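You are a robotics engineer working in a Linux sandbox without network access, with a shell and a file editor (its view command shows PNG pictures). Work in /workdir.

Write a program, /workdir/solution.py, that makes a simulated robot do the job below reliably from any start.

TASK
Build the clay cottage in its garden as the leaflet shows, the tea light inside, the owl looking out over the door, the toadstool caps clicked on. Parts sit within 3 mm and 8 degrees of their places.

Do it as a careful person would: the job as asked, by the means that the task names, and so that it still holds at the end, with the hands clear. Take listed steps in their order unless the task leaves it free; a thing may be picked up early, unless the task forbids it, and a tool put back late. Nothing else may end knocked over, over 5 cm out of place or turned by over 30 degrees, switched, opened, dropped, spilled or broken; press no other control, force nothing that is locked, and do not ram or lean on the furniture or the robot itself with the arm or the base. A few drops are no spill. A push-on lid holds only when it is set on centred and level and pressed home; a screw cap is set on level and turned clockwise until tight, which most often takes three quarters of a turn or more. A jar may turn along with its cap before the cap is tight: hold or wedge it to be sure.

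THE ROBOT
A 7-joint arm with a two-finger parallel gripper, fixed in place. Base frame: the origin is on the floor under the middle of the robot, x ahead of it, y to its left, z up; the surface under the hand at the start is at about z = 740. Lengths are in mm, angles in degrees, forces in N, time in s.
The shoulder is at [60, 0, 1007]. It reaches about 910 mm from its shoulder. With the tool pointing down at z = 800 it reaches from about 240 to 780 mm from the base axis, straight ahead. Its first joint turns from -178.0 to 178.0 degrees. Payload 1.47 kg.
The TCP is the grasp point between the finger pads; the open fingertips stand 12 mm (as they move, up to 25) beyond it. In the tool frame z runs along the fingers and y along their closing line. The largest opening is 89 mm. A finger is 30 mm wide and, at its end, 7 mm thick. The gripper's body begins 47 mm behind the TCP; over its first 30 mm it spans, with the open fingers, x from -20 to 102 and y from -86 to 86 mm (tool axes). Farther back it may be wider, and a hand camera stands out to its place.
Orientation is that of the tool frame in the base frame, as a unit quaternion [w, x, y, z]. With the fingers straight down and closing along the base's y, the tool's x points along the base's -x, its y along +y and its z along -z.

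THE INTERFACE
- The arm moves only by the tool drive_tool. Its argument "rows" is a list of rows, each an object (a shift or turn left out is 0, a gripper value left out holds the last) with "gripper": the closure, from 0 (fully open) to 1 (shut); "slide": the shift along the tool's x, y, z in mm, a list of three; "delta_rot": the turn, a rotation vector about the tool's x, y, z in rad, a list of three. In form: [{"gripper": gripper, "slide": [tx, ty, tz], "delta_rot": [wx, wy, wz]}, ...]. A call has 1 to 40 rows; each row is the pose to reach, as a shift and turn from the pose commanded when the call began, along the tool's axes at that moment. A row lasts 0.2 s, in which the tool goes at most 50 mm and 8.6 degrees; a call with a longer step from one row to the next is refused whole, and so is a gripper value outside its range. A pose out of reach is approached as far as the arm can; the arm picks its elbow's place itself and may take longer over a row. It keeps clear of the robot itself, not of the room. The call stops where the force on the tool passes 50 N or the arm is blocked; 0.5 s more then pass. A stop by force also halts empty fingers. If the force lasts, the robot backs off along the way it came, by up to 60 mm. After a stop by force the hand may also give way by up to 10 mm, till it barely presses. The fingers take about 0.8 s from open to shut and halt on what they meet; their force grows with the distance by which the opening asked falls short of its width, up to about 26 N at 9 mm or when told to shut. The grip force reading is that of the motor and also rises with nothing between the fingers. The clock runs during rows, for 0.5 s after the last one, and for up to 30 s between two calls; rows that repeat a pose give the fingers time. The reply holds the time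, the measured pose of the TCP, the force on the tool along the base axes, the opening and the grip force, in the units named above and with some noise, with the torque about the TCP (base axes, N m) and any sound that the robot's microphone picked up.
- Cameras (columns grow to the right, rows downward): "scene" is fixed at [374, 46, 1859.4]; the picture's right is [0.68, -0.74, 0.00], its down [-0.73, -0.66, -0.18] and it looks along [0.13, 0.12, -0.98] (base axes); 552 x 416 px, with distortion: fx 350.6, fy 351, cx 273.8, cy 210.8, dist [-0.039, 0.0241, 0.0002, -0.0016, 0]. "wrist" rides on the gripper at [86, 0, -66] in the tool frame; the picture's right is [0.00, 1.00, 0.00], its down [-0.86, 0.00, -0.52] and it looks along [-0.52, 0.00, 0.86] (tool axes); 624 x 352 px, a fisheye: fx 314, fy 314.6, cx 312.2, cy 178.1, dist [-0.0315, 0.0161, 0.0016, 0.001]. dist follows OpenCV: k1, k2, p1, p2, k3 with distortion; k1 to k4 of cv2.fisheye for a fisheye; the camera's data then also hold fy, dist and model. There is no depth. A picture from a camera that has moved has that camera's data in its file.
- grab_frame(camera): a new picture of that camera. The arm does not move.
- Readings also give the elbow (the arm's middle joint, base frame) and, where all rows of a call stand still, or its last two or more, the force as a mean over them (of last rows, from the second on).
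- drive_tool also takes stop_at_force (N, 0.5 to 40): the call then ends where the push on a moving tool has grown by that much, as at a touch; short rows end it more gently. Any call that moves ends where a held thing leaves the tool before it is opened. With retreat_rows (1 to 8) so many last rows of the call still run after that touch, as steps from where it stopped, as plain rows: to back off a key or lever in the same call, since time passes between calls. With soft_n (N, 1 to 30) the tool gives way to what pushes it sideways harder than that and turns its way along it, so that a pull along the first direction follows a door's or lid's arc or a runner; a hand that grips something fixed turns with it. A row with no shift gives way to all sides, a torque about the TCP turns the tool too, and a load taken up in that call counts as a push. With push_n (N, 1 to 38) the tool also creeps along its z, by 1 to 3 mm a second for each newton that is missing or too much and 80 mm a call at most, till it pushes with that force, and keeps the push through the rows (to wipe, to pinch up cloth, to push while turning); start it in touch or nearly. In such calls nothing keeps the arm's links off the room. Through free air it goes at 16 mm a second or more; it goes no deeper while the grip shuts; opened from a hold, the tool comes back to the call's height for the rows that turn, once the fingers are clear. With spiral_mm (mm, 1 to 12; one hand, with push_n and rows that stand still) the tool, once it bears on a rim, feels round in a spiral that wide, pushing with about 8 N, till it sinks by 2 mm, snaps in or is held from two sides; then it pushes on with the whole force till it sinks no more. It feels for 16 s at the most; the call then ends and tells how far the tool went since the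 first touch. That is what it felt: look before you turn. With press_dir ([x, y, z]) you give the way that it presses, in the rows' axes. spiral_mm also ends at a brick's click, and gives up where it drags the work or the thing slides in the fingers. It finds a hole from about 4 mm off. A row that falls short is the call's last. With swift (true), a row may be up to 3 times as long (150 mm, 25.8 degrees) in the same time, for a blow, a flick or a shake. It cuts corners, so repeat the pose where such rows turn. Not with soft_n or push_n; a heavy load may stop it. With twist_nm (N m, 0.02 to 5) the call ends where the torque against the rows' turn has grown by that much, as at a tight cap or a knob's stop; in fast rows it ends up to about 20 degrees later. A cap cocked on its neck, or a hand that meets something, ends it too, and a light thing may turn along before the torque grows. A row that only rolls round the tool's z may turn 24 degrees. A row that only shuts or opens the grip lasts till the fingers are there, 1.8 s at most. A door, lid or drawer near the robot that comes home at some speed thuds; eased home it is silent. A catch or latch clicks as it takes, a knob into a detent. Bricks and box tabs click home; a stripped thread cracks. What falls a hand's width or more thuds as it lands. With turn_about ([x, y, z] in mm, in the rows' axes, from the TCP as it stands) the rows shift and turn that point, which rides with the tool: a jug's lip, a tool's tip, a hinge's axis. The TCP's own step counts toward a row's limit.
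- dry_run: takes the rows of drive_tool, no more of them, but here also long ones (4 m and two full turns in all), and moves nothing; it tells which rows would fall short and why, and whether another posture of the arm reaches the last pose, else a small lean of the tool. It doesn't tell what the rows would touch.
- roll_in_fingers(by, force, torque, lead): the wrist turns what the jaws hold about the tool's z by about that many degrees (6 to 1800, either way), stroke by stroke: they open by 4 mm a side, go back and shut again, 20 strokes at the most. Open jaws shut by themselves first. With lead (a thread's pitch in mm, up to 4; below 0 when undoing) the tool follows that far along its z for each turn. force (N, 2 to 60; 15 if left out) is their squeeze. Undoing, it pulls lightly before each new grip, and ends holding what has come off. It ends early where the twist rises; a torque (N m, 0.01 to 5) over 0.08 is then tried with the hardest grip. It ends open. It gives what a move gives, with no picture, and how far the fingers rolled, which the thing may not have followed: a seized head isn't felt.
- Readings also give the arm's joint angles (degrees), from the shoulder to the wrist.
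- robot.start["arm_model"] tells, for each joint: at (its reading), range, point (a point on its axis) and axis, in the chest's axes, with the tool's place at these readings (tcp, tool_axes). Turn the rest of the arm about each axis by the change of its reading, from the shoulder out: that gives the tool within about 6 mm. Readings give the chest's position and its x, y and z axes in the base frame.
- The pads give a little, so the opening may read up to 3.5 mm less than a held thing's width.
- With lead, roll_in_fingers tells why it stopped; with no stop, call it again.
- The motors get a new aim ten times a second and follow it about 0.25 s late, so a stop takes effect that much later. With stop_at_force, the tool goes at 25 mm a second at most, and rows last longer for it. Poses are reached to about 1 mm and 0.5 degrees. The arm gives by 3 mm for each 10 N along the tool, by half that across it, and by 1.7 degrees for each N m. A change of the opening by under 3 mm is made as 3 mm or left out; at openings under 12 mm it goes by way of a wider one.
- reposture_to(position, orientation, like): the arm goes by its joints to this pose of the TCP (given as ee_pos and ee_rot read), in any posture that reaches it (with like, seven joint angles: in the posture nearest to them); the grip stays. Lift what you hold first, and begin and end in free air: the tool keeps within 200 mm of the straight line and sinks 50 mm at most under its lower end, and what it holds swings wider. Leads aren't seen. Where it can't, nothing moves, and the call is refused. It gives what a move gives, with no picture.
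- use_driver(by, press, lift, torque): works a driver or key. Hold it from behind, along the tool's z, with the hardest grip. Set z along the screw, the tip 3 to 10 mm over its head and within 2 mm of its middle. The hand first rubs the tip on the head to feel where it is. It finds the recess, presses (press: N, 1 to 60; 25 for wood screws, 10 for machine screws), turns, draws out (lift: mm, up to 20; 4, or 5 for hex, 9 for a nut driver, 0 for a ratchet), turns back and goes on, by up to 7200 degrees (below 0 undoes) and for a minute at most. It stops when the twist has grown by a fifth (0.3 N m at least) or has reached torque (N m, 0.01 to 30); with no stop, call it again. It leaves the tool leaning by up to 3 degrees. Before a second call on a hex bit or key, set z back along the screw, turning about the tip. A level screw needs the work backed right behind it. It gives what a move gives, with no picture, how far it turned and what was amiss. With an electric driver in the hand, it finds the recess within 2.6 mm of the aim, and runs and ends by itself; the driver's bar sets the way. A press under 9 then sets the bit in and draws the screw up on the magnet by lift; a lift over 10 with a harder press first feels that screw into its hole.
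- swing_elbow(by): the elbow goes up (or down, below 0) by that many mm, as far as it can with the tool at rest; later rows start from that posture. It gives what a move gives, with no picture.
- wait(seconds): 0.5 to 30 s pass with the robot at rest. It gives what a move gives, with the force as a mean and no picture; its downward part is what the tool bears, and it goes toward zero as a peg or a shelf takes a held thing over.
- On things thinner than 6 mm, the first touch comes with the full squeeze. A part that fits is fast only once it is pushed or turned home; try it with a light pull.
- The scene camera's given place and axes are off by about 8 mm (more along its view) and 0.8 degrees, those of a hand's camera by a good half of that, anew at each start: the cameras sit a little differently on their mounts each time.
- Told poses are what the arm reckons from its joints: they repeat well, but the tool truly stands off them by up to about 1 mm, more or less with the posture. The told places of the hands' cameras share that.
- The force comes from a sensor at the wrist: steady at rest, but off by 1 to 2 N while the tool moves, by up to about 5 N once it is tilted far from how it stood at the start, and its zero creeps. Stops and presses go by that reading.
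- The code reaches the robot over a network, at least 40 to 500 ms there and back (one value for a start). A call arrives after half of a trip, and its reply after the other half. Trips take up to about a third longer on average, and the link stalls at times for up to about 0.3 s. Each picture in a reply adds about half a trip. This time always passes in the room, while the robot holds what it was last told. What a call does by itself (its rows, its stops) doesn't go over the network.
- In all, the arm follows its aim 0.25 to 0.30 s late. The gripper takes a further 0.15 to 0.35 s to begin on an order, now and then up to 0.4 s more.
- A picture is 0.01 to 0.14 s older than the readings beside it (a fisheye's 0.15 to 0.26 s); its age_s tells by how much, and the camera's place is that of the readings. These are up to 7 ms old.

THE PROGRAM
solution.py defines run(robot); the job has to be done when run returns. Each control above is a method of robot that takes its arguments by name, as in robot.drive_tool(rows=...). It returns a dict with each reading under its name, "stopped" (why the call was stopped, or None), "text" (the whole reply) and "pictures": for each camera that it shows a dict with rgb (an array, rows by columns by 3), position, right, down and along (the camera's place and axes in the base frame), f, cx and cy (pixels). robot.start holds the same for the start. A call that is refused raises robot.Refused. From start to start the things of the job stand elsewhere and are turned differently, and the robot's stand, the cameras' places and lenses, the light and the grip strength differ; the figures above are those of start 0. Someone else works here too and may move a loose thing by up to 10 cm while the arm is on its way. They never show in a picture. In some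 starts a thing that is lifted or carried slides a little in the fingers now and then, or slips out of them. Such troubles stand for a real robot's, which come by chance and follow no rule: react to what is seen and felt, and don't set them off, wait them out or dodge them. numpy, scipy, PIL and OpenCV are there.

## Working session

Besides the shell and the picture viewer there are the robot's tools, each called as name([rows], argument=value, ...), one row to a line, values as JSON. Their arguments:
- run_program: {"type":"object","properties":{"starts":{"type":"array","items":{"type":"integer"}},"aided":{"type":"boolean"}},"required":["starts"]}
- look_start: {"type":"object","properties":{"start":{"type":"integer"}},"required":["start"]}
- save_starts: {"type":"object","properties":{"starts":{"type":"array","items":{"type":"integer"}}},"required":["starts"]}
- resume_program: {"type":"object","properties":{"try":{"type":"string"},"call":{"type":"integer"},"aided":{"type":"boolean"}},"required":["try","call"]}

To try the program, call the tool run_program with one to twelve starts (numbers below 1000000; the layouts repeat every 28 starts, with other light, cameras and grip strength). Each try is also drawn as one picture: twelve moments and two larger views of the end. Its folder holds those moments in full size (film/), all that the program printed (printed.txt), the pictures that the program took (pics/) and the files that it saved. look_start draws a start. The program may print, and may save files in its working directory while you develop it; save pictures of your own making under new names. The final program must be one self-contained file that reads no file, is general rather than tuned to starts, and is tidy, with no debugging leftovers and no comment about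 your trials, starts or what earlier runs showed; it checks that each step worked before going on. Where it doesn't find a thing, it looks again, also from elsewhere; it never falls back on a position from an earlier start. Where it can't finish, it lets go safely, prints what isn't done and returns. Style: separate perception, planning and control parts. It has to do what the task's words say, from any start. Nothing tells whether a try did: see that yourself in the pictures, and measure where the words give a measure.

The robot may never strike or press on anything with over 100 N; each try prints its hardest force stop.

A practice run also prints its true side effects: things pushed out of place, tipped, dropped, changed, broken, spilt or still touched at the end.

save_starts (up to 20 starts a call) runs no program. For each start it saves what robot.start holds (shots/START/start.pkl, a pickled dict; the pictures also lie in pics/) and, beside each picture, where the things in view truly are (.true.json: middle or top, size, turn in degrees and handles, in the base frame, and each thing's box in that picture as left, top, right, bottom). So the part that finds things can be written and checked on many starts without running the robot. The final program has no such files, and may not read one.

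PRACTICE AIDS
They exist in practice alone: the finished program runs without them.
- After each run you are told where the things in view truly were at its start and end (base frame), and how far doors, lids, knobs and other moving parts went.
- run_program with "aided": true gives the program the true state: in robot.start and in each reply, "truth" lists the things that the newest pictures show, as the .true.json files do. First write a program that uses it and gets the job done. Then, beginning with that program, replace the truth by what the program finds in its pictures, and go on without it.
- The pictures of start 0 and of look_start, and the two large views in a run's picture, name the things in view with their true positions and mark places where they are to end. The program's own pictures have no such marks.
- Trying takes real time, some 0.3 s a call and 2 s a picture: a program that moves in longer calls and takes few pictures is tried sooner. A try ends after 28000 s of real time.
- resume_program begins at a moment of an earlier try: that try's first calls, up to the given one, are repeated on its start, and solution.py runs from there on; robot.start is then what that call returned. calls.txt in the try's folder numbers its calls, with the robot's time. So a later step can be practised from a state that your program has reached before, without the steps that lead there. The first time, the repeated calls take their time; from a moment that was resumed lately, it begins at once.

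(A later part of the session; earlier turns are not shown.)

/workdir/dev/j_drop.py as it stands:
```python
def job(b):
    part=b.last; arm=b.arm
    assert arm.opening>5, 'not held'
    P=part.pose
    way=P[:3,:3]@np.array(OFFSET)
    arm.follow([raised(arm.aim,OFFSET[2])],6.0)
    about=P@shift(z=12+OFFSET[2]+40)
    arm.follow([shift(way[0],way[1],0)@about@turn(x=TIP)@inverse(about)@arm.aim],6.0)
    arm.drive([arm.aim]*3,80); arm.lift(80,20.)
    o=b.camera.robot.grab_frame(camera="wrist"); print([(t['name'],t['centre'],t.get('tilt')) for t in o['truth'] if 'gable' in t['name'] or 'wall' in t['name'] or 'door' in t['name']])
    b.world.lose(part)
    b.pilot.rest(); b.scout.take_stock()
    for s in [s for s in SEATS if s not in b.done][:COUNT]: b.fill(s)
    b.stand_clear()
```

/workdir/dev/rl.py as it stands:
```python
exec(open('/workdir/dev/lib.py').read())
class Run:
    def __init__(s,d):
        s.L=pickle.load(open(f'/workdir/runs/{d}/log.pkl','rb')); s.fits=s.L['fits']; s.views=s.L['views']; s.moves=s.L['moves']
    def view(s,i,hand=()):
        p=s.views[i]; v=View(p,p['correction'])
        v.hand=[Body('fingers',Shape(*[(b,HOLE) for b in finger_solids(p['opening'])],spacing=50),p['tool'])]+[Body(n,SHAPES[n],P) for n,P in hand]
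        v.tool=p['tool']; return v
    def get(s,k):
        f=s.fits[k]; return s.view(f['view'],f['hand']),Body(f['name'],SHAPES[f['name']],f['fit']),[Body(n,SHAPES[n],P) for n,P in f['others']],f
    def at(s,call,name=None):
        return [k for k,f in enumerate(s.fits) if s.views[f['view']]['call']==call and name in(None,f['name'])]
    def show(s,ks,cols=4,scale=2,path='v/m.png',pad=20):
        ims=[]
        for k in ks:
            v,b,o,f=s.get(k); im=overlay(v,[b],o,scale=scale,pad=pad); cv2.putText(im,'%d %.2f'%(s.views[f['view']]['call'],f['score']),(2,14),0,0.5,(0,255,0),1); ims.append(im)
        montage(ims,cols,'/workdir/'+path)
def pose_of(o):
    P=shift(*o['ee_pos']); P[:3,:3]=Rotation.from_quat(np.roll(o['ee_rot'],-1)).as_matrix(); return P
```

```bash
cd /workdir && cat src/e_planning.py
```

```text
# ======================================================================================
# Planning: the arm's reach, room for the hand, grips and routes.
# ======================================================================================

SHOULDER = np.array([60.0, 0.0, 1007.0])
UPPER_ARM, FOREARM, WRIST_LENGTH, WRIST_OFFSET = 297.7, 351.2, 246.8, 76.0
LEAST_STRETCH, FULL_STRETCH, COLUMN_RADIUS = 160.0, 642.0, 100.0
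TOOL_DOWN = turn(y=180)
MOST_LEAN, HOVER, CRUISING_HEIGHT, TURN_PER_ROW, STAGING_COST = 53.0, 18.0, 130.0, 7.5, 5.0
PRESS_DEPTH, PRESS_SLANT = 40.0, 0.2


class Posture:
    """How the arm stands for each of some tool poses, with its elbow up."""

    def __init__(self, poses):
        tcp, sideways, axis = poses[:, :3, 3] - SHOULDER, poses[:, :3, 0], poses[:, :3, 2]
        outward = unit(tcp - (tcp * axis).sum(1, keepdims=True) * axis)
        wrist = tcp - WRIST_LENGTH * axis - WRIST_OFFSET * outward
        stretch = np.linalg.norm(wrist, axis=1, keepdims=True)
        along = (UPPER_ARM ** 2 + stretch ** 2 - FOREARM ** 2) / (2 * stretch)
        upward = unit((0, 0, 1) - wrist * wrist[:, 2:] / stretch ** 2)
        elbow = wrist * along / stretch + upward * np.sqrt(np.maximum(UPPER_ARM ** 2 - along ** 2, 0))
        self.links = SHOULDER + np.stack([elbow + share * (wrist - elbow) for share in np.linspace(0, 1, 6)], 1)
        self.twist = np.degrees(np.arctan2((np.cross(outward, sideways) * axis).sum(1), (outward * sideways).sum(1)))
        self.stretch = stretch[:, 0]
        self.reserve = np.minimum(FULL_STRETCH - self.stretch, np.hypot(*wrist[:, :2].T) - LEAST_STRETCH)


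def fingertip(opening):
    """How far the fingertips stand beyond the TCP."""
    return np.sqrt(55 ** 2 - (opening / 2 - 9) ** 2) - 29.9


def finger_solids(opening):
    """Each finger is a pad, a rib and two links, given here outwards from the pad's face and back from its tip."""
    knuckle = 54 - 0.14 * opening
    linkage = [(0, 39), (13.5, 39), (28, 53), (knuckle, 60), (knuckle, 73), (knuckle - 10, 95), (0, 95)]
    solids = [box(32, (0, 7.5), (0, 45)), box(20, (0, 13.5), (10, 45)), box(34, (0, 15), (38, 80)),
              slab(linkage, (-10, 10))[:, (1, 0, 2)]]
    return [(solid + (0, opening / 2, -fingertip(opening))) * (1, side, -1) for solid in solids for side in (-1, 1)]


def surface(corners, spacing):
    """Points all over a convex solid."""
    points = [corners]
    for triangle in corners[ConvexHull(corners).simplices]:
        count = int(2 * np.linalg.norm(np.ptp(triangle, axis=0)) / spacing) + 1
        shares = np.array([(i, j, count - i - j) for i in range(count + 1) for j in range(count + 1 - i)])
        points.append(shares @ triangle / count)
    points = np.vstack(points)
    outermost = points[np.argsort(-np.linalg.norm(points - corners.mean(0), axis=1))]
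    return outermost[np.unique(np.floor(outermost / spacing), axis=0, return_index=True)[1]]


@functools.lru_cache
def housing_points():
    """The gripper's body, its camera, its connector, its flange and the wrist."""
    solids = [np.vstack([box(42, 90, (-47, -46)), box(44, 100, (-60, -55)), box(60, 100, (-110, -100))]),
              box((20, 114), 76, (-100, -44)), box((-56, 0), 39, (-138, -80)),
              lathe([(78, -165), (78, -105)]), lathe([(102, -290), (102, -160)])]
    return np.vstack([surface(solid, 10) for solid in solids])


@functools.lru_cache
def hand_points(opening):
    """Points all over the hand, in the tool frame."""
    return np.vstack([surface(solid, 6) for solid in finger_solids(opening)] + [housing_points()])


class Terrain:
    """The heights of the bodies on the table. What clears it also clears it from any higher place."""

    MARGINS = (1, 3, 6, 12)
    LINK_RADIUS = 64

    def __init__(self, bodies):
        patches = [body.relief for body in bodies] or [(np.zeros(2, int), np.zeros((1, 1), np.float32))]
        self.origin = np.min([corner for corner, _ in patches], 0) - self.LINK_RADIUS
        far = np.max([corner + heights.shape for corner, heights in patches], 0) + self.LINK_RADIUS
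        ground = np.zeros(far - self.origin, np.float32)
        for corner, heights in patches:
            x, y = corner - self.origin
            area = ground[x:x + heights.shape[0], y:y + heights.shape[1]]
            np.maximum(area, heights, out=area)
        self.layers = np.stack([self._widen(ground, margin, cv2.MORPH_ELLIPSE) for margin in self.MARGINS], -1)
        self.link_layer = self._widen(ground, self.LINK_RADIUS, cv2.MORPH_RECT)

    @staticmethod
    def _widen(ground, margin, outline):
        cells = 2 * int(np.ceil(margin / CELL)) + 1
        widened = cv2.dilate(ground, cv2.getStructuringElement(outline, (cells, cells)))
        return widened + margin * (widened > TABLE_Z + PLATE_TOP + 1)

    def _cells(self, points):
        cells = np.rint(points[..., :2] / CELL).astype(int) - self.origin
        return tuple(np.clip(cells[..., i], 0, self.link_layer.shape[i] - 1) for i in (0, 1))

    def room(self, poses, points):
        """For each pose, the widest margin by which points that ride with it clear the bodies; 0 if by none."""
        result = []
        for pose in poses:
            world = apply(pose, points)
            clear = (world[:, 2:] >= self.layers[self._cells(world)]).all(0)
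            free = world[:, 2].min() > TABLE_Z + 0.5 and np.hypot(*(world - SHOULDER)[:, :2].T).min() > COLUMN_RADIUS
            result.append(max(np.array(self.MARGINS) * clear) * free)
        return np.array(result)

    def admits(self, posture, slack=0):
        """For each pose of a posture, whether the arm reaches it with its forearm clear."""
        floor = np.maximum(self.link_layer[self._cells(posture.links)], TABLE_Z + self.LINK_RADIUS)
        return (posture.reserve > -slack) & (posture.links[..., 2] >= floor).all(1)


def pose_costs(poses, lift, terrain, points):
    """How awkward it is to bring the hand straight down by lift to each pose; infinite where it can't be done."""
    poses = np.asarray(poses)
    below, above = Posture(poses), Posture(raised(poses, lift))
    steep = poses[:, 2, 2] < -np.cos(np.radians(MOST_LEAN))
    able = np.flatnonzero(steep & terrain.admits(below) & (above.reserve > 0))
    room, twist = terrain.room(poses[able], points), np.abs(below.twist[able])
    costs = np.full(len(poses), np.inf)
    costs[able] = (np.where(room > 0, 12 / np.maximum(room, 1) - 1, np.inf)
                   + np.maximum(20 - above.reserve[able], 0) / 8 + np.maximum(twist - 155, 0) / 8 + twist / 400)
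    return costs


@dataclass
class Grip:
    """A way to hold a part: the tool's pose in the part's frame, the width there, and what speaks against it."""
    tool: np.ndarray
    width: float
    depth: float
    cost: float

    def opening(self, gap):
        return min(self.width + 2 * gap, FULL_OPENING)


@functools.lru_cache
def grips_of(name, by_edges):
    """The fingers come from above, or lean about their closing line with a corner of the pad leading."""
    grips, shape = [], SHAPES[name]
    for hold in HOLDS[name] + ([EDGE_HOLDS[name]] if by_edges else []):
        for frame, heading, offset, lean in itertools.product(hold.frames, hold.headings, hold.offsets, hold.leans):
            sine, cosine = abs(np.sin(np.radians(lean))), np.cos(np.radians(lean))
            from_side = min(16, hold.span / 4 / max(sine, 1e-6))
            from_tip = (hold.span / 2 - from_side * sine) / cosine
            aside = np.sign(lean) * (16 - from_side)
            tool = (frame @ turn(z=heading) @ shift(offset, 0, hold.lowest + hold.span / 2) @ turn(y=lean) @ TOOL_DOWN
                    @ shift(x=aside, z=from_tip - fingertip(hold.width)))
            on_pads = abs(offset - aside) < hold.length / 2 + 10 or not offset
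            if on_pads and shape.distance(apply(tool, hand_points(hold.width + 4))).min() > 0:
                cost = hold.cost + abs(lean) / 8 + abs(offset) / 8
                grips.append(Grip(tool, hold.width, shape.high[2] - frame[2, 3] - hold.lowest, cost))
    return sorted(grips, key=lambda grip: grip.cost)


@dataclass
class Transfer:
    """A grip, the part's poses where it is taken and set down, and how far the pads tip it over as they close."""
    grip: Grip
    source: np.ndarray
    target: np.ndarray
    tip: float
    opening: float
    cost: float

    def tool_at(self, pose):
        return pose @ turn(x=self.tip) @ self.grip.tool


def alike(name, pose):
    """All the poses in which a part looks as it does in this one."""
    return [pose @ turn(z=angle) for angle in range(0, 360, SYMMETRY[name])]


def plan_transfer(part, targets, depth, terrain, tips=(0,), by_edges=False):
    """The least awkward way to bring a part down by depth into one of the target poses, or None."""
    sources = alike(part.name, part.pose)
    targets = [pose for target in targets for pose in alike(part.name, target)]
    best = None
    for tip, grip in itertools.product(tips, grips_of(part.name, by_edges)):
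        cost = grip.cost + abs(tip)
        if best and cost >= best.cost:
            continue
        aslant = abs(np.sin(np.radians(tip))) * part.shape.high[2] + abs((part.pose @ grip.tool)[2, 1]) * grip.depth
        opening = grip.opening(TAKING_GAP + aslant)
        taking = pose_costs([pose @ turn(x=tip) @ grip.tool for pose in sources], grip.depth, terrain,
                            hand_points(opening))
        if np.isfinite(taking.min()):
            setting = pose_costs([pose @ grip.tool for pose in targets], depth + HOVER, terrain,
                                 hand_points(grip.opening(RELEASE_GAP)))
            cost += taking.min() + setting.min()
            if cost < (best.cost if best else np.inf):
                best = Transfer(grip, sources[taking.argmin()], targets[setting.argmin()], tip, opening, cost)
    return best


def plan_staging(part, places, target, depth, terrain, tips):
    """The first half of a transfer by way of a free place on the table, with the cost of both halves; or None."""
    for x, y, _ in places:
        poses = [on_table(x, y, yaw) for yaw in range(0, SYMMETRY[part.name], 30)]
        first = plan_transfer(part, poses, 0, terrain, tips, part.toppled)
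        second = first and plan_transfer(part.at(first.target), [target], depth, terrain)
        if second:
            first.cost += second.cost + STAGING_COST
            return first
    return None


def plan_laying(part, places, target, depth, terrain):
    """The first of three transfers, which lays a toppled slab flat with its top towards the shoulder; or None."""
    for place in places:
        flat = (on_table(*place[:2], azimuth_of(place) - 90) @ turn(x=90)
                @ shift(0, -part.shape.low[1], -part.shape.middle[2]))
        first = plan_transfer(part, [flat], 0, terrain, by_edges=True)
        rest = first and plan_staging(part.at(first.target), places, target, depth, terrain, (0,))
        if rest:
            first.cost += rest.cost + STAGING_COST
            return first
    return None


def plan_press(part, terrain):
    """The tool's pose with its shut fingertips on top of a part, or None."""
    top = part.pose @ shift(z=part.shape.high[2])
    options = list(itertools.product(range(0, 360, 15), (0, 8, -8, 16, -16)))
    poses = [top @ turn(z=heading) @ turn(y=lean) @ TOOL_DOWN @ shift(z=-fingertip(0)) for heading, lean in options]
    costs = pose_costs(poses, HOVER, terrain, hand_points(0)) + [abs(lean) / 2 for _, lean in options]
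    return poses[costs.argmin()] if np.isfinite(costs.min()) else None


def press_stroke(tool):
    """The rows of a press. They slant towards the shoulder, since the arm gives outwards under an upward push."""
    way = PRESS_SLANT * unit((SHOULDER - tool[:3, 3]) * (1, 1, 0)) - (0, 0, 1)
    return [shift(*way * depth) @ tool for depth in np.linspace(-4, PRESS_DEPTH, 36)]


def azimuth_of(point):
    return np.degrees(np.arctan2(*(point - SHOULDER)[1::-1]))


def from_polar(azimuth, radius, z, lean_x, lean_y, twist):
    """A tool pose from its place about the shoulder, its lean there, and its twist."""
    return (shift(*SHOULDER[:2]) @ turn(z=azimuth) @ shift(radius, 0, z) @ turn(lean_x, lean_y) @ turn(x=180)
            @ turn(z=twist))


def to_polar(pose, wrist_angle):
    """The numbers for from_polar; the twist is counted on the same side of the wrist's stop as wrist_angle."""
    azimuth = azimuth_of(pose[:3, 3])
    local = turn(z=-azimuth) @ shift(*-SHOULDER[:2]) @ pose
    lean = unit(np.cross((0, 0, -1), local[:3, 2])) * (180 - tilt_of(local))
    twist = yaw_of(turn(x=180) @ turn(*-lean) @ local)
    return np.array([azimuth, local[0, 3], local[2, 3], *lean[:2], wrist_angle + wrap(twist - wrist_angle)])


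def within_reach(pose):
    """The pose, drawn in towards the shoulder if the arm is too short for it."""
    inward = unit((SHOULDER - pose[:3, 3]) * (1, 1, 0))
    for _ in range(6):
        pose = shift(*inward * max(Posture(pose[None]).stretch[0] - FULL_STRETCH, 0)) @ pose
    return pose


def rise(pose, top):
    """The way straight up from a pose, as far as the arm's length allows."""
    heights = np.linspace(0, top - pose[2, 3], int((top - pose[2, 3]) / 15) + 2)[1:]
    return [pose] + [within_reach(raised(pose, height)) for height in heights]


def plan_route(start, wrist_angle, goal, terrain, points):
    """Three legs, up, round the shoulder and down, on which points that ride with the tool stay clear; or None."""
    hanging = max(pose[2, 3] - apply(pose, points)[:, 2].min() for pose in (start, goal))
    distance = np.linalg.norm(goal[:2, 3] - start[:2, 3])
    lowest = max(start[2, 3], goal[2, 3], TABLE_Z + hanging + min(distance, CRUISING_HEIGHT))
    for extra, detour in itertools.product((0, 25, 60, 110, 170, 250), (0, 100, 200)):
        up, down = rise(start, lowest + extra), rise(goal, lowest + extra)[::-1]
        first, last = to_polar(up[-1], wrist_angle), to_polar(down[0], Posture(goal[None]).twist[0])
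        shares = np.linspace(0, 1, int(max(np.abs(last - first) * (1, 0.1, 0.1, 0.5, 0.5, 0.25)) + detour / 5) + 2)
        across = np.array([within_reach(from_polar(*first + share * (last - first) - (0, bulge, 0, 0, 0, 0)))
                           for share, bulge in zip(shares, detour * np.sin(np.pi * shares))])
        if terrain.admits(Posture(across), slack=1).all() and terrain.room(across, points).min() >= 12:
            return [up, list(across), down]
    return None


def plan_look(point, distance, like, mount, terrain, points):
    """A tool pose from which the camera sees a point, near to a distance and to the orientation of like; or None."""
    azimuth, options = azimuth_of(point), []
    for yaw, lean, farther, aside in itertools.product(range(-180, 180, 30), (0, 12, 24, 36, -15), (0, 30, 70, 130),
                                                       (4, 14, -4)):
        pose = turn(z=azimuth) @ turn(y=-lean) @ turn(z=yaw - azimuth) @ like
        pose[:3, 3] += point - apply(pose @ mount @ turn(x=aside), (0, 0, distance + farther))
        if (pose @ mount)[2, 2] < -0.45:
            options.append((abs(yaw) / 15 + abs(lean) / 6 + farther / 30 + abs(aside - 4) / 12, pose))
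    poses = np.array([pose for _, pose in sorted(options, key=lambda option: option[0])])
    posture = Posture(poses)
    for pose in poses[terrain.admits(posture) & (np.abs(posture.twist) < 177)]:
        if terrain.room([pose], points)[0] >= 6:
            return pose
    return None


class Hunt:
    """Where a seat may truly lie beside the place where it was seen. Each miss rules some offsets out."""

    PITCH, PLAY, SPREAD = 0.2, 0.55, 0.9

    def __init__(self, shape):
        self.swing = np.radians(shape.high[0])
        self.offsets = np.mgrid[-14:15, -14:15, -3:4].transpose(1, 2, 3, 0) * (self.PITCH, self.PITCH, 0.25)
        self.belief = (1 + ((self.offsets / (self.SPREAD, self.SPREAD, 0.6)) ** 2).sum(-1)) ** -3

    def likeliest(self):
        chance = ndimage.gaussian_filter(self.belief, (1.6, 1.6, 0.2 / self.swing / 0.25), mode="constant")
        x, y, yaw = self.offsets[np.unravel_index(chance.argmax(), chance.shape)]
        return shift(x, y) @ turn(z=yaw)

    def missed(self, asked, reached):
        """The arm lands a little off the offset asked for, so that one is only made less likely."""
        for offset, share in ((asked, 0.5), (reached, 0.1)):
            x, y, yaw = np.abs(self.offsets - (*offset[:2, 3], yaw_of(offset))).transpose(3, 0, 1, 2)
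            self.belief[(x < self.PLAY) & (y + yaw * self.swing < self.PLAY)] *= share


def timed(path, speed):
    """One pose for each row along a path, with a gentle start and end; speed is in mm a row."""
    steps = [difference(a, b) for a, b in zip(path, path[1:])]
    rows = [max(np.linalg.norm(s[:3]) / speed, np.linalg.norm(s[3:]) / TURN_PER_ROW, 1e-6) for s in steps]
    marks, ramp = np.r_[0, np.cumsum(rows)], 3
    count = int(np.ceil(marks[-1])) + min(ramp, int(3 * marks[-1]))
    pace = np.minimum(np.minimum(np.arange(1, count + 1), np.arange(count, 0, -1)), ramp)
    places = np.interp(np.cumsum(pace) / pace.sum() * marks[-1], marks, np.arange(len(path)))
    indices = np.minimum(places.astype(int), len(steps) - 1)
    return [path[k] @ step(steps[k] * (place - k)) for k, place in zip(indices, places)]
```

```bash
cd /workdir && cat src/d_search.py; cat dev/j_lost.py; cat dev/mk.sh; cat dev/hook.py; cat dev/sm.py
```

```text
# ======================================================================================
# Perception: finding things by their colours and outlines.
# ======================================================================================

TONE_AXES = np.array([[1 / 3, 1, 0], [1 / 3, -1, -1], [1 / 3, 0, 1]], np.float32)
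ON_TABLE = (20, 20, 0.3, 0.1, 0.1, 20)


def tone_of(rgb):
    """Brightness and two colour ratios, as logarithms."""
    return np.log(np.asarray(rgb, np.float32) + 8) @ TONE_AXES


def likeness(deviation, darker, brighter, hue):
    light = deviation[..., 0] / np.where(deviation[..., 0] < 0, darker, brighter)
    return np.exp(-0.5 * (light ** 2 + (deviation[..., 1:] ** 2).sum(-1) / hue ** 2))


def table_tone(views, plate):
    """The tone of the table around the plate."""
    around = np.mgrid[-190:191:8, -160:161:8, 0:1].reshape(3, -1).T
    around = apply(plate.pose, around[plate.shape.distance(around) > 15])
    tones = []
    for view in views:
        pixels = view.project(around)
        tones.append(tone_of(sample(view.rgb, pixels[None])[0])[view.shows(pixels)])
    return np.median(np.vstack(tones), 0)


class ColourMap:
    """Which pixels of a view show bare table, and which show a colour of the kit."""

    def __init__(self, view, table):
        self.view = view
        tones = tone_of(cv2.GaussianBlur(view.rgb, (0, 0), 0.6)) - table
        weight = likeness(tones, 0.25, 0.2, 0.06)[..., None].astype(np.float32)
        spread = cv2.blur(cv2.blur(np.dstack([tones * weight, weight]), (41, 41)), (41, 41))
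        self.tones = tones - spread[..., :3] / (spread[..., 3:] + 0.02)
        self.table = likeness(self.tones, 0.4, 0.11, 0.045)
        self.bare = self.table / (self.table + 0.05)
        self.shares = {}

    def share(self, colour):
        """For each pixel, the chance that it shows this colour."""
        if colour not in self.shares:
            tone = tone_of(colour) - tone_of(TABLE_COLOUR)
            alike = likeness(self.tones - tone, 0.5, 0.3, 0.05 + 0.17 * np.hypot(*tone[1:]))
            self.shares[colour] = (alike / (alike + self.table + 0.05)).astype(np.float32)
        return self.shares[colour]

    def spots(self, body, others, most):
        """Poses for a body that bring it onto the patches of its main colour that the other bodies don't explain."""
        view = self.view
        colour, anchor, size = main_colour(body)
        sigma = np.clip(0.25 * size * view.focal[0] / (view.eye[2] - anchor[2]), 1.5, 25)
        share = cv2.GaussianBlur(self.share(colour), (0, 0), sigma)
        surround = cv2.GaussianBlur(self.bare, (0, 0), 2.5 * sigma + 3)
        rows, columns = np.nonzero((share == ndimage.maximum_filter(share, int(4 * sigma))) & (share > 0.2))
        if not len(rows):
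            return []
        pixels = np.c_[columns, rows]
        rays = view.rays(pixels)
        points = view.eye + rays * (anchor[2] - view.eye[2]) / np.minimum(rays[:, 2:], -0.1)
        owner = view.cast(rays, others)[2]
        unexplained = [k < 0 or k < len(others) and main_colour(others[k])[0] != colour for k in owner]
        merit = share[rows, columns] * (0.1 + surround[rows, columns]) * view.shows(pixels) * unexplained
        merit *= np.hypot(*(points - SHOULDER)[:, :2].T) < 1200
        return [shift(*points[k] - anchor) @ body.pose for k in np.argsort(-merit)[:most] if merit[k] > 0.03]

    def match(self, body, others, slide=0):
        """How well a body's colours match, with none of them around it, after the best shift of up to slide pixels."""
        view = self.view
        corners = view.project(apply(body.pose, body.shape.corners))
        low, high = corners.min(0), corners.max(0)
        stride = max(1, int(np.sqrt(np.prod(high - low + 8)) / 32))
        first, last = (low - 5 * stride).astype(int), (high + 5 * stride).astype(int)
        grid = np.mgrid[first[0]:last[0] + 1:stride, first[1]:last[1] + 1:stride].transpose(1, 2, 0)
        pixels = grid.reshape(-1, 2)
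        rays = view.rays(pixels)
        reach, face = body.shape.cast(apply(inverse(body.pose), view.eye), rays @ body.pose[:3, :3])
        depth = view.cast(rays, others)[0]
        covered, shown = np.isfinite(reach), view.shows(pixels, 0)
        gap = ndimage.distance_transform_edt(~covered.reshape(grid.shape[:2])).ravel()
        inside, around = covered & (reach < depth) & shown, (gap > 1.2) & (gap < 4.5) & np.isinf(depth) & shown
        if inside.sum() < max(0.4 * covered.sum(), 8):
            return None, np.zeros(3)
        steps = np.arange(-3, 4) * slide / 3 if slide else [0]
        moves = np.array(list(itertools.product(steps, steps)))

        def total(image, chosen):
            return sample(image, pixels[chosen] + moves[:, None]).sum(1) if chosen.any() else 0

        colours = body.shape.colours[face]
        filled = sum(total(self.share(tuple(colour)), inside & (colours == colour).all(1))
                     for colour in np.unique(colours[inside], axis=0)) / inside.sum()
        count = around.sum() + 1
        score = (filled * (1 - total(self.share(main_colour(body)[0]), around) / count) ** 2
                 * (0.25 + 0.75 * (total(self.bare, around) + 1) / count))
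        here, there = view.rays(view.project(body.middle) + [(0, 0), moves[score.argmax()]])
        return score.max(), (body.middle - view.eye)[2] * (there / there[2] - here / here[2])


def main_colour(body):
    """The colour that most of a body shows from above, the middle of that area, and its width."""
    colour, middle, width = top_view(body.shape, tuple(body.pose[2, :3].round(1)))
    return colour, apply(body.pose, middle), width


@functools.lru_cache
def top_view(shape, up):
    across = np.linalg.svd([up])[2][1:]
    steps = np.linspace(-shape.radius, shape.radius, 60)
    eye = shape.middle + 1e5 * np.array(up)
    rays = unit(shape.middle + np.array(list(itertools.product(steps, steps))) @ across - eye)
    reach, face = shape.cast(eye, rays)
    seen = np.isfinite(reach)
    colours, kind, counts = np.unique(shape.colours[face[seen]], axis=0, return_inverse=True, return_counts=True)
    points = (eye + rays[seen] * reach[seen, None])[kind.ravel() == counts.argmax()]
    return tuple(colours[counts.argmax()]), points.mean(0), np.sqrt(counts.max()) * (steps[1] - steps[0])


@dataclass
class Sighting:
    body: Body
    score: float


def search(thing, maps, others, most=4):
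    """The likeliest places of a body that stands on the table, best first."""
    start, guesses = thing.at(on_table(0, 0)), []
    turns = range(0, SYMMETRY[thing.name], 15 if thing.shape.radius > 30 else 30)
    for colour_map in maps:
        view = colour_map.view
        for pose in colour_map.spots(start, others, most):
            anchor = main_colour(start.at(pose))[1]
            slide = 3 + 0.12 * thing.shape.radius * view.focal[0] / np.linalg.norm(anchor - view.eye)
            best = Sighting(None, 0.0)
            for angle in turns:
                body = start.at(shift(*anchor) @ turn(z=angle) @ shift(*-anchor) @ pose)
                score, move = colour_map.match(body, others, slide)
                if score and score > best.score:
                    best = Sighting(body.at(shift(*move) @ body.pose), score)
            if best.score > 0.12:
                guesses.append(best)
    return distinct([confirm(guess.body, maps, others) for guess in distinct(guesses)[:most + 2]])


def distinct(sightings):
    """The sightings, best first, without those that lie on a better one."""
    kept = []
    for sighting in sorted(sightings, key=lambda sighting: -sighting.score):
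        middle = sighting.body.middle
        if all(np.linalg.norm(middle - other.body.middle) > 0.7 * other.body.shape.radius for other in kept):
            kept.append(sighting)
    return kept


def nearest(body, maps, count):
    return sorted(maps, key=lambda m: np.linalg.norm(m.view.eye - body.middle))[:count]


def showing(body, maps, others):
    """The nearest few of the maps whose views have a body in sight."""
    return nearest(body, [m for m in maps if m.match(body, others)[0] is not None], 3)


def confirm(body, maps, others):
    """Fits a guess to the nearest views of it, and scores it by edges and by colours."""
    seeing = showing(body, maps, others)
    if not seeing:
        return Sighting(body, 0.0)
    symmetry = SYMMETRY[body.name]
    about = body.shape.middle * (1, 1, 0)
    turns = range(0, 360, 180 if body.shape.radius > 40 else 30) if symmetry == 360 else [0]
    fits = [fit_body([m.view for m in seeing], body.at(body.pose @ shift(*about) @ turn(z=angle) @ shift(*-about)),
                     others, ON_TABLE, (6, 6, 0, 0, 0, 0 if symmetry == ROUND else 10)) for angle in turns]
    fit = max(fits, key=lambda fit: fit.score)
    body = body.at(fit.pose)
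    colours = np.mean([m.match(body, others, 1)[0] or 0.0 for m in seeing])
    return Sighting(body, np.sqrt(fit.score * colours))


def table_plan(maps, image_of, points):
    """The mean, over the views that show them, of the maps' values at a table of points."""
    total, count = np.zeros(points.shape[:-1], np.float32), np.zeros(points.shape[:-1], np.float32)
    for colour_map in maps:
        pixels = colour_map.view.project(points)
        shown = colour_map.view.shows(pixels)
        total += shown * sample(image_of(colour_map), pixels)
        count += shown
    return total / np.maximum(count, 1)


def search_leaflet(maps, others):
    """The leaflet's foot is a straight border of its own length between paper and bare table."""
    pitch, half = 8, SHAPES["leaflet"].high[0]
    cells = np.mgrid[-500:1300:pitch, -1000:1200:pitch, TABLE_Z:TABLE_Z + 1].transpose(1, 2, 3, 0)[:, :, 0]
    around = np.mgrid[-32:33, -32:33, 0:1].transpose(1, 2, 3, 0)[:, :, 0] * pitch
    paper, bare = table_plan(maps, lambda m: m.share(PAPER), cells), table_plan(maps, lambda m: m.bare, cells)
    strips = [(paper, -half, half, 0, 80), (1 - bare, -half, 40 - half, 0, 40), (1 - bare, half - 40, half, 0, 40),
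              (bare, -half, half, -24, 0), (bare, -half - 40, -half, 0, 24), (bare, half, half + 40, 0, 24)]
    guesses = []
    for yaw in range(0, 360, 4):
        x, y, _ = apply(turn(z=-yaw), around).transpose(2, 0, 1)
        score = 1.0
        for image, left, right, front, back in strips:
            kernel = ((x > left) & (x < right) & (y > front) & (y < back)).astype(np.float32)
            score = score * cv2.filter2D(image, -1, kernel / kernel.sum(), borderType=cv2.BORDER_CONSTANT)
        x, y, _ = cells.reshape(-1, 3)[score.argmax()]
        guesses.append(Sighting(Body("leaflet", SHAPES["leaflet"], on_table(x, y, yaw)), score.max()))
    sightings = []
    for guess in distinct(guesses)[:3]:
        fit = fit_body([m.view for m in maps], guess.body, others, ON_TABLE, (24, 10, 0, 0, 0, 4))
        sightings.append(Sighting(guess.body.at(fit.pose), fit.score * min(1.0, 5 * guess.score)))
    return distinct(sightings)


class Silhouette:
    """How well poses of a body cover the patches of its colour that the other bodies don't explain."""

    STRIDE, EVEN = 3, 0.35

    def __init__(self, thing, maps, others):
        corners, colour = thing.shape.solids[0]
        hull = ConvexHull(corners)
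        self.points = surface(corners, thing.shape.radius / 6)
        self.normals = hull.equations[(self.points @ hull.equations[:, :3].T + hull.equations[:, 3]).argmax(1), :3]
        self.evidence = []
        for colour_map in maps:
            view = colour_map.view
            share = cv2.blur(colour_map.share(colour), (self.STRIDE, self.STRIDE))[::self.STRIDE, ::self.STRIDE]
            pixels = np.mgrid[:share.shape[0], :share.shape[1]][::-1].reshape(2, -1).T * self.STRIDE
            owner = view.cast(view.rays(pixels), others)[2]
            alike = [np.abs(tone_of(body.shape.solids[0][1]) - tone_of(colour)).max() < 0.15 for body in others]
            telling = view.shows(pixels) & ~np.array(alike + [True] * len(view.hand) + [False])[owner]
            self.evidence.append((view, (share - self.EVEN) * telling.reshape(share.shape).astype(np.float32)))

    def scores(self, poses):
        points = self.points @ poses[:, :3, :3].transpose(0, 2, 1) + poses[:, None, :3, 3]
        normals = self.normals @ poses[:, :3, :3].transpose(0, 2, 1)
        total = np.zeros(len(poses))
        for view, evidence in self.evidence:
            facing = np.maximum((unit(view.eye - points) * normals).sum(-1), 0)
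            total += (facing * sample(evidence, view.project(points) / self.STRIDE)).mean(1)
        return total - np.maximum(TABLE_Z - points[..., 2].min(1), 0) / 100


def climb(silhouette, body, spread, random, count=300):
    """Draws a swarm of poses about a body, and draws it anew about its best members until it has gathered."""
    about = shift(*body.shape.middle)
    mean, cover = np.zeros(6), np.diag(np.square(spread))
    for _ in range(16):
        deltas = random.multivariate_normal(mean, cover, count)
        steps = np.tile(np.eye(4), (count, 1, 1))
        steps[:, :3, 3], steps[:, :3, :3] = deltas[:, :3], Rotation.from_rotvec(deltas[:, 3:], degrees=True).as_matrix()
        poses = body.pose @ about @ steps @ inverse(about)
        scores = silhouette.scores(poses)
        best = deltas[np.argsort(-scores)[:count // 8]]
        mean, cover = best.mean(0), 0.3 * cover + 0.7 * np.cov(best.T)
    return Sighting(body.at(poses[scores.argmax()]), scores.max())


def search_toppled(thing, maps, others):
    """The likeliest pose of a slab that has tipped over either way from about where it stood."""
    silhouette, random = Silhouette(thing, maps, others), np.random.default_rng(0)
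    guesses = [climb(silhouette, thing.at(thing.pose @ shift(z=8) @ turn(x=angle)), (20, 15, 20, 15, 15, 10), random)
               for angle in range(-90, 91, 30)]
    views = [colour_map.view for colour_map in maps]
    fits = [fit_freely(guess.body.at(guess.body.pose @ turn(z=angle)), views, others)
            for guess in sorted(guesses, key=lambda guess: -guess.score)[:3] for angle in (0, 180)]
    return max(fits + [fit_in_slot(thing, views, others)],
               key=lambda fit: fit.score * (not intrudes(thing.at(fit.pose), others)))


def fit_in_slot(body, views, others):
    """A slab in the rack has the play to slide along its slot, and to lean either way."""
    upright = shift(*body.pose[:3, 3]) @ turn(z=yaw_of(body.pose))
    return max((fit_body(views, body.at(upright @ turn(x=angle)), others, (10, 1, 0.5, 3, 0.3, 1), (16, 0, 0, 0, 0, 0))
                for angle in (0, -7, 7)), key=lambda fit: fit.score)


def intrudes(body, others):
    """Whether a body takes up much of the room of another one."""
    core = apply(body.pose, body.shape.middle + 0.6 * (body.shape.points[::8] - body.shape.middle))
    return any(np.mean(other.distance(core) < 0) > 0.3 for other in others)


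def fit_freely(body, views, others):
    fit = fit_body(views, body, others, (10, 10, 10, 8, 8, 8), (4, 4, 4, 0, 0, 0))
    return fit_body(views, body.at(fit.pose), others, (5, 5, 5, 4, 4, 4))
def job(b):
    def truth(tag):
        o=b.camera.robot.grab_frame(camera="wrist"); note(tag,[(t['name'],t['centre'],t.get('tilt'),t['yaw']) for t in o['truth'] if t['name'].endswith(b.last.name)])
        if b.pilot.held:
            h=b.pilot.held.at(b.arm.pose@b.pilot.held.pose); note('   believed',h.middle,round(tilt_of(h.pose),1),b.arm.opening)
    td=Builder.touch_down; tk=Builder.take; wd=Builder.withdraw
    def touch(self,*a):
        if not self.load.support: truth('HOVER')
        return td(self,*a)
    def take(self,*a): tk(self,*a); truth('LIFTED')
    def withdraw(self,*a): wd(self,*a); truth('LEFT')
    Builder.touch_down=touch; Builder.take=take; Builder.withdraw=withdraw
    assert b.arm.opening>40
    b.world.lose(b.last)
    b.pilot.rest(); b.scout.take_stock()
    b.ATTEMPTS=2
    for s in [s for s in SEATS if s not in b.done][:1]: b.fill(s)
    b.stand_clear()
#!/bin/bash
cd /workdir && cat src/*.py dev/hook.py > solution.py && python3 -c "import ast;ast.parse(open('solution.py').read())"


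# ---- development hooks (not part of the final program)
import pickle as _pickle, time as _time, traceback as _tb
np.set_printoptions(precision=2, suppress=True, linewidth=200)
_LOG = {"views": [], "fits": [], "moves": []}
_OUT = open("notes.txt", "w")
_STATE = {"calls": 0, "t": 0}
def note(*a, reply=None):
    if reply is not None:
        if reply.get("heard"): note("heard", reply["heard"])
        return
    print("[%d]" % _STATE["calls"], *a, file=_OUT, flush=True)
class _Spy:
    def __init__(self, robot):
        self._r = robot; self.start = robot.start; self.Refused = robot.Refused
    def __getattr__(self, name):
        f = getattr(self._r, name)
        def call(**k):
            o = f(**k); _STATE["calls"] += 1
            if name == "grab_frame":
                _LOG["views"].append(dict(o["pictures"]["wrist"], truth=o.get("truth"), call=_STATE["calls"]))
            else:
                _LOG["moves"].append((_STATE["calls"], name, k, {x: y for x, y in o.items() if x not in ("pictures", "truth")}))
            return o
        return call
_fit_body = fit_body
_view = Camera.view
def _v(self):
    v = _view(self); v.index = len(_LOG["views"]) - 1
    _LOG["views"][-1].update(opening=self.arm.opening, tool=self.arm.pose.copy(), correction=self.correction.copy()); return v
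Camera.view = _v
def fit_body(views, body, others, sigmas, spans=None):
    f = _fit_body(views, body, others, sigmas, spans)
    if len(views) == 1 and max(sigmas) < 10: note('  fit', body.name, difference(body.pose, f.pose), round(f.score, 2), f.count)
    if len(views) == 1:
        _LOG["fits"].append(dict(view=views[0].index, name=body.name, pose=body.pose, others=[(o.name, o.pose) for o in others],
                                 hand=[(o.name, o.pose) for o in views[0].hand[1:]], sigmas=sigmas, spans=spans, fit=f.pose, score=f.score, count=f.count))
    return f
_run = run
def run(robot):
    t = _time.process_time()
    try:
        _run(_Spy(robot))
    except Exception:
        note(_tb.format_exc()); print(_tb.format_exc()[-600:])
    finally:
        note("cpu %.0f s" % (_time.process_time() - t))
        _pickle.dump(_LOG, open("log.pkl", "wb"))
"""Short report of runs: python3 dev/sm.py 017"""
exec(open('/workdir/dev/rl.py').read())
import re,os
def tname(n): return 'cap' if 'cap' in n else NAMES.get(n,n)
for d in sorted(sum([glob.glob(f'/workdir/runs/{a}*') for a in sys.argv[1:]],[])):
    if not os.path.exists(d+'/notes.txt'): continue
    L=open(d+'/notes.txt').read().split('\n'); out=[]; probes=[]; low=[]
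    for l in L:
        m=re.match(r'\[(\d+)\] (.*)',l)
        if not m:
            if l.strip(): out.append(l)
            continue
        c,t=m.groups()
        if t.startswith('=='): probes.append(0); cur=t
        if t.startswith('==') and 'STAGING' in t: out.append(l[:70])
        if t.startswith('probe'): probes[-1]+=1
        if t.startswith('spiral'): low.append(f'S{c}'+('' if 'sank' in t else '?'))
        if t.startswith('heard') and 'snap' not in t: low.append(f'{c}:{t}')
        if t.startswith('gauge') and 'APPLIED' not in t: low.append('g'+t.split()[1])
        if 'TROUBLE' in t or 'APPLIED' in t or 'NOT SEEN' in t or 'CLOSER' in t or 'Traceback' in t: out.append(f'[{c}] {cur[3:13] if probes else ""}: {t[:110]}')
        if t.startswith('HEADING') or t.startswith('STRAIGHTEN'): low.append(re.sub(' +',' ',t[0]+t[t.index(' '):]))
        if t.startswith('press') and 'snap' in t: low.append('p'+t.split()[1]+('!' if 'limit' in t else ''))
        m=re.match(r'([a-z ]+) \[(0\.\d+(?:, [\d.]+)*)\]',t)
        if m and not probes:
            sc=[float(x) for x in m.group(2).split(',')]; n=2 if m.group(1) in('cap','fence') else 1
            if len(sc)<n or sc[n-1]<0.56: low.append(f'{m.group(1)}{sc[:n+1]}')
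    print(os.path.basename(d),'probes',','.join(map(str,probes)),' '.join(low),L[-2][-9:])
    for o in out: print('    ',o)
    R=Run(os.path.basename(d))
    last={}
    for v in R.views:
        for t in v['truth'] or []:
            last.setdefault(tname(t['name']),[]).append((v['call'],t))
    if not last: continue
    P=last['plate'][-1][1]; plate=on_table(*P['centre'][:2],P['yaw']); host={'plate':plate}; bad=[]
    fit=[f for f in R.fits if f['name']=='plate'][-1]['fit']
    if np.abs(difference(plate,fit)).max()<1.5: host={'plate':fit}
    for seat in SEATS:
        pose=host[seat.name]=host[seat.host]@seat.pose; mid=apply(pose,SHAPES[seat.name].middle)
        if seat.name not in last: bad.append(seat.name+' unseen'); continue
        c=max(c for c,t in last[seat.name] if np.linalg.norm(np.array(t['centre'])-mid)<30) if any(np.linalg.norm(np.array(t['centre'])-mid)<30 for c,t in last[seat.name]) else 0
        T=[t for cc,t in last[seat.name] if cc==c]
        if not T: bad.append(seat.name+' not there'); continue
        t=min(T,key=lambda t:np.linalg.norm(np.array(t['centre'])-mid)); e=np.array(t['centre'])-mid
        sy=SYMMETRY[seat.name]; dy=0 if sy==ROUND else (t['yaw']-yaw_of(pose)+sy/2)%sy-sy/2
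        if np.linalg.norm(e)>(3.2 if seat.name=='owl' else 2.4) or abs(dy)>4 or t['tilt']>2: bad.append(f'{seat.name} {e.round(1)} yaw {dy:.0f} tilt {t["tilt"]}')
    print('     TRUTH', 'ok' if not bad else bad)
```

```bash
cd /workdir && ls runs | tail -22 && (echo "OFFSET=(0,24,4);TIP=-20;COUNT=1"; cat dev/j_drop.py) > /tmp/j1.py; python3 dev/restore.py 031_start159 159 /tmp/j1.py; grep -n "==" runs/031_start159/notes.txt | head -20
```

```text
029_start161
029_start162
029_start163
029_start164
030_start159
031_start156
031_start159
031_start163
032_start163
033_start163
034_start163
035_start163
036_start156
037_start156
038_start156
039_start156
040_start156
041_start156
042_start156
043_start156
044_start156
045_start156
14:[36] == tea light 4.0 w 37 lean 32 tip 0  [4.0]
28:[62] == door 1.3 w 13 lean 0 tip 0  [1.3]
38:[84] == doorway gable 0.3 w 9 lean 0 tip 0  [0.3]
48:[107] == window gable 0.4 w 9 lean 0 tip 0  [0.4]
58:[127] == side wall 0.7 w 9 lean 3 tip 0  [0.7, 0.7]
68:[149] == side wall 0.7 w 9 lean 3 tip 0  [0.7]
78:[172] == roof 0.2 w 15.6 lean 0 tip 0  [0.2]
96:[204] == roof 0.2 w 15.6 lean 0 tip 0  [0.2]
105:[224] == owl 2.4 w 24 lean 0 tip 0  [2.4]
120:[250] == chimney 0.2 w 26 lean 0 tip 0  [0.2]
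130:[269] == chimney pot 4.0 w 16 lean 8 tip 0  [4.0]
140:[288] == large tier 0.2 w 54 lean 0 tip 0  [0.2]
149:[309] == medium tier 1.0 w 44 lean 0 tip 0  [1.0]
158:[331] == small tier 1.0 w 32 lean 0 tip 0  [1.0]
167:[352] == cap 2.0 w 30 lean 3 tip 0  [2.0, 2.3]
179:[381] == cap 2.4 w 30 lean 8 tip 0  [2.4]
190:[409] == fence 3.1 w 57.2 lean 16 tip 0  [3.1, 3.3]
199:[431] == fence 1.3 w 57.2 lean 0 tip 0  [1.3]
```

resume_program(try="031_start159", call=159, aided=true)

```text
start 159: the program ran to its end; ended at 745 s after 104 calls; force stops 0; side effects: none; picture: runs/046_start159/film.png
truly, at the start (base frame, mm): garden plate middle [450.0, 243.0, 780.0], turned 156.0 degrees; electric tea light middle [865.0, 114.0, 758.0], turned 43.0 degrees; cottage door middle [266.0, 357.0, 773.0], turned -42.0 degrees; doorway gable middle [372.0, 475.0, 802.0], turned -42.0 degrees; cottage side wall middle [301.0, 396.0, 782.0], turned -42.0 degrees; window gable middle [406.0, 514.0, 802.0], turned -42.0 degrees; cottage side wall middle [335.0, 434.0, 782.0], turned -42.0 degrees; cottage roof middle [734.0, 127.0, 783.0], turned -43.0 degrees; chimney middle [577.0, 75.0, 759.0], turned 71.0 degrees; chimney pot middle [786.0, 39.0, 748.0], turned 180.0 degrees; little owl middle [692.0, 41.0, 759.0], turned -125.0 degrees; large fir tier middle [226.0, 481.0, 750.0], turned -147.0 degrees; medium fir tier middle [529.0, 431.0, 750.0], turned 119.0 degrees; small fir tier middle [407.0, 594.0, 757.0], turned 126.0 degrees; picket fence middle [622.0, 25.0, 759.0], turned 8.0 degrees; picket fence middle [661.0, -120.0, 759.0], turned -79.0 degrees
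truly, at the end (base frame, mm): garden plate middle [450.0, 243.0, 780.0], turned 156.0 degrees; electric tea light middle [479.0, 204.0, 762.0], turned 48.0 degrees; cottage door middle [496.0, 243.0, 771.0], turned 156.0 degrees; doorway gable middle [494.0, 241.0, 800.0], turned 156.0 degrees; cottage side wall middle [515.0, 189.0, 780.0], turned -114.0 degrees; window gable middle [462.0, 168.0, 800.0], turned -24.0 degrees; cottage side wall middle [442.0, 221.0, 780.0], turned 66.0 degrees; cottage roof middle [673.0, 157.0, 783.0], turned -43.0 degrees; chimney middle [577.0, 75.0, 759.0], turned 71.0 degrees; chimney pot middle [786.0, 39.0, 748.0], turned 180.0 degrees; little owl middle [692.0, 41.0, 759.0], turned -125.0 degrees; large fir tier middle [226.0, 481.0, 750.0], turned -147.0 degrees; medium fir tier middle [529.0, 431.0, 750.0], turned 119.0 degrees; small fir tier middle [407.0, 594.0, 757.0], turned 126.0 degrees; picket fence middle [622.0, 25.0, 759.0], turned 8.0 degrees; picket fence middle [661.0, -120.0, 759.0], turned -79.0 degrees
[('cottage door', [496.0, 243.0, 771.0], 0), ('doorway gable', [495.0, 240.0, 800.0], 0), ('cottage side wall', [515.0, 189.0, 780.0], 0), ('window gable', [462.0, 168.0, 800.0], 0), ('cottage side wall', [368.0, 469.0, 759.0], 90)]
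```

```bash
cd /workdir && cat runs/046_start159/notes.txt | grep -v "  fit" | cut -c1-170
```

```text
[28] stock plate 0.84
[28] stock rack 0.6
[28] TOPPLED side wall 0.93 [368.39 469.65 759.62] 90
[36] measure side wall 0.79 [ 0.66  0.42 -0.02  0.39 -0.2   0.76]
[36] stock roof 0.1
[36] stock large tier 0.85
[36] stock medium tier 0.84
[36] stock small tier 0.81
[36] stock fence 0.68
[36] stock fence 0.63
[36] stock cap 0.78
[36] stock cap 0.76
[36] stock owl 0.66
[36] stock chimney pot 0.8
[36] stock chimney 0.62
[36] roof [0.9] [672.93 156.92]
[36] == side wall 22.9 w 73.6 lean 90 tip 0 STAGING [None, 22.9]
[44] measure side wall 0.79 [-0.08  0.02  0.09  0.03  0.03 -0.14]
[49] gripped 73.6 73.6 [-0.42  0.21 -0.84 -0.04  0.08  0.2 ]
[55] lower 3.0 [ 0.01 -0.12 -0.42  0.08  0.22 -0.02] 
[57] == side wall 12.3 w 73.6 lean 42 tip 0 STAGING [None, 12.3]
[65] measure side wall 0.85 [ 0.32 -0.04 -0.74  0.02  0.39 -0.02]
[70] gripped 73.6 73.6 [0.07 0.11 0.49 0.12 0.05 0.19]
[76] lower 3.0 [-0.2  -0.25  0.22 -0.14  0.08  0.21] 
[78] == side wall 1.1 w 9 lean 0 tip 0  [1.1]
[86] gripped 9.2 9 [-0.35  0.16 -0.59 -0.    0.16  0.13]
[91] probe [0. 0. 0.]
[95] lower 3.0 [-0.34  0.32 -0.16  0.05 -0.05  0.07] 
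[103] cpu 19 s
```

View /workdir/runs/046_start159/film.png

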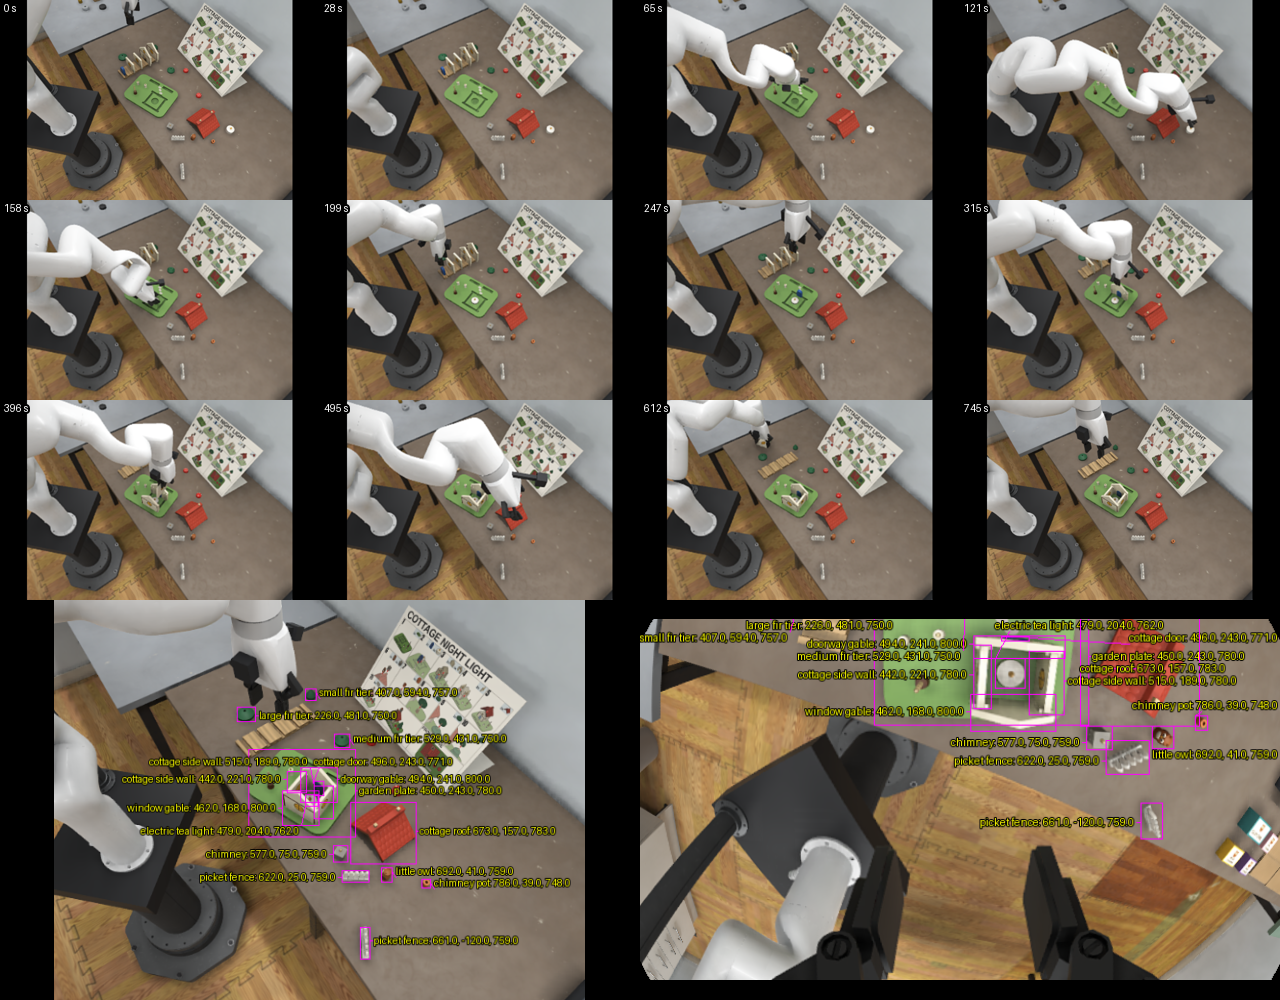

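```bash
cd /workdir && sed -n 26,50p runs/031_start159/notes.txt | cut -c1-150; (echo "OFFSET=(0,-24,4);TIP=20;COUNT=1"; cat dev/j_drop.py) > /tmp/j1.py; python3 dev/restore.py 031_start159 73 /tmp/j1.py
```

```text
[62]   fit plate [-0.05  0.28 -0.09  0.   -0.    0.  ] 0.95 1247
[62]   fit tea light [-0.13 -0.26  0.    0.   -0.    0.  ] 1.0 100
[62] == door 1.3 w 13 lean 0 tip 0  [1.3]
[66]   fit rack [ 0.39  0.38  0.03  0.   -0.    0.03] 0.68 415
[66]   fit door [-0.13 -0.08 -0.    0.   -0.    0.  ] 0.95 129
[70]   fit door [ 0.02 -0.11  0.03 -0.    0.    0.02] 0.85 112
[72] gripped 12.9 13 [ 0.07 -0.17 -0.52  0.3   0.03  0.09]
[77]   fit plate [ 0.18 -0.47  0.1   0.   -0.   -0.01] 0.91 592
[77] probe [0. 0. 0.]
[79] lower 3.0 [ 0.13 -0.19 -0.2   0.13 -0.11  0.02] 
[84]   fit plate [ 0.06  0.05  0.05 -0.   -0.01 -0.  ] 0.94 1109
[84]   fit door [ 0.05 -0.45  0.    0.    0.    0.04] 0.97 97
[84] == doorway gable 0.3 w 9 lean 0 tip 0  [0.3]
[89]   fit rack [-0.18 -0.51  0.03  0.    0.   -0.1 ] 0.68 375
[89]   fit doorway gable [-0.36  0.06 -0.   -0.    0.   -0.  ] 0.86 332
[92]   fit doorway gable [ 0.36  0.22  0.01 -0.01  0.    0.01] 0.69 164
[94] gripped 8.9 9 [ 0.11  0.04 -0.    0.3   0.02 -0.12]
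[99]   fit plate [-0.29  0.03  0.02 -0.   -0.    0.04] 0.95 639
[99] probe [0. 0. 0.]
[102] lower 3.0 [-0.09 -0.35  0.48 -0.37  0.03  0.1 ] 
[107]   fit plate [ 0.27 -0.03  0.   -0.   -0.   -0.01] 0.94 659
[107]   fit doorway gable [-0.18 -0.11 -0.    0.   -0.   -0.02] 0.89 169
[107] == window gable 0.4 w 9 lean 0 tip 0  [0.4]
[110]   fit rack [-0.17 -0.21  0.02  0.   -0.    0.08] 0.59 517
[110]   fit window gable [ 0.17  0.24 -0.   -0.    0.   -0.01] 0.84 287
```

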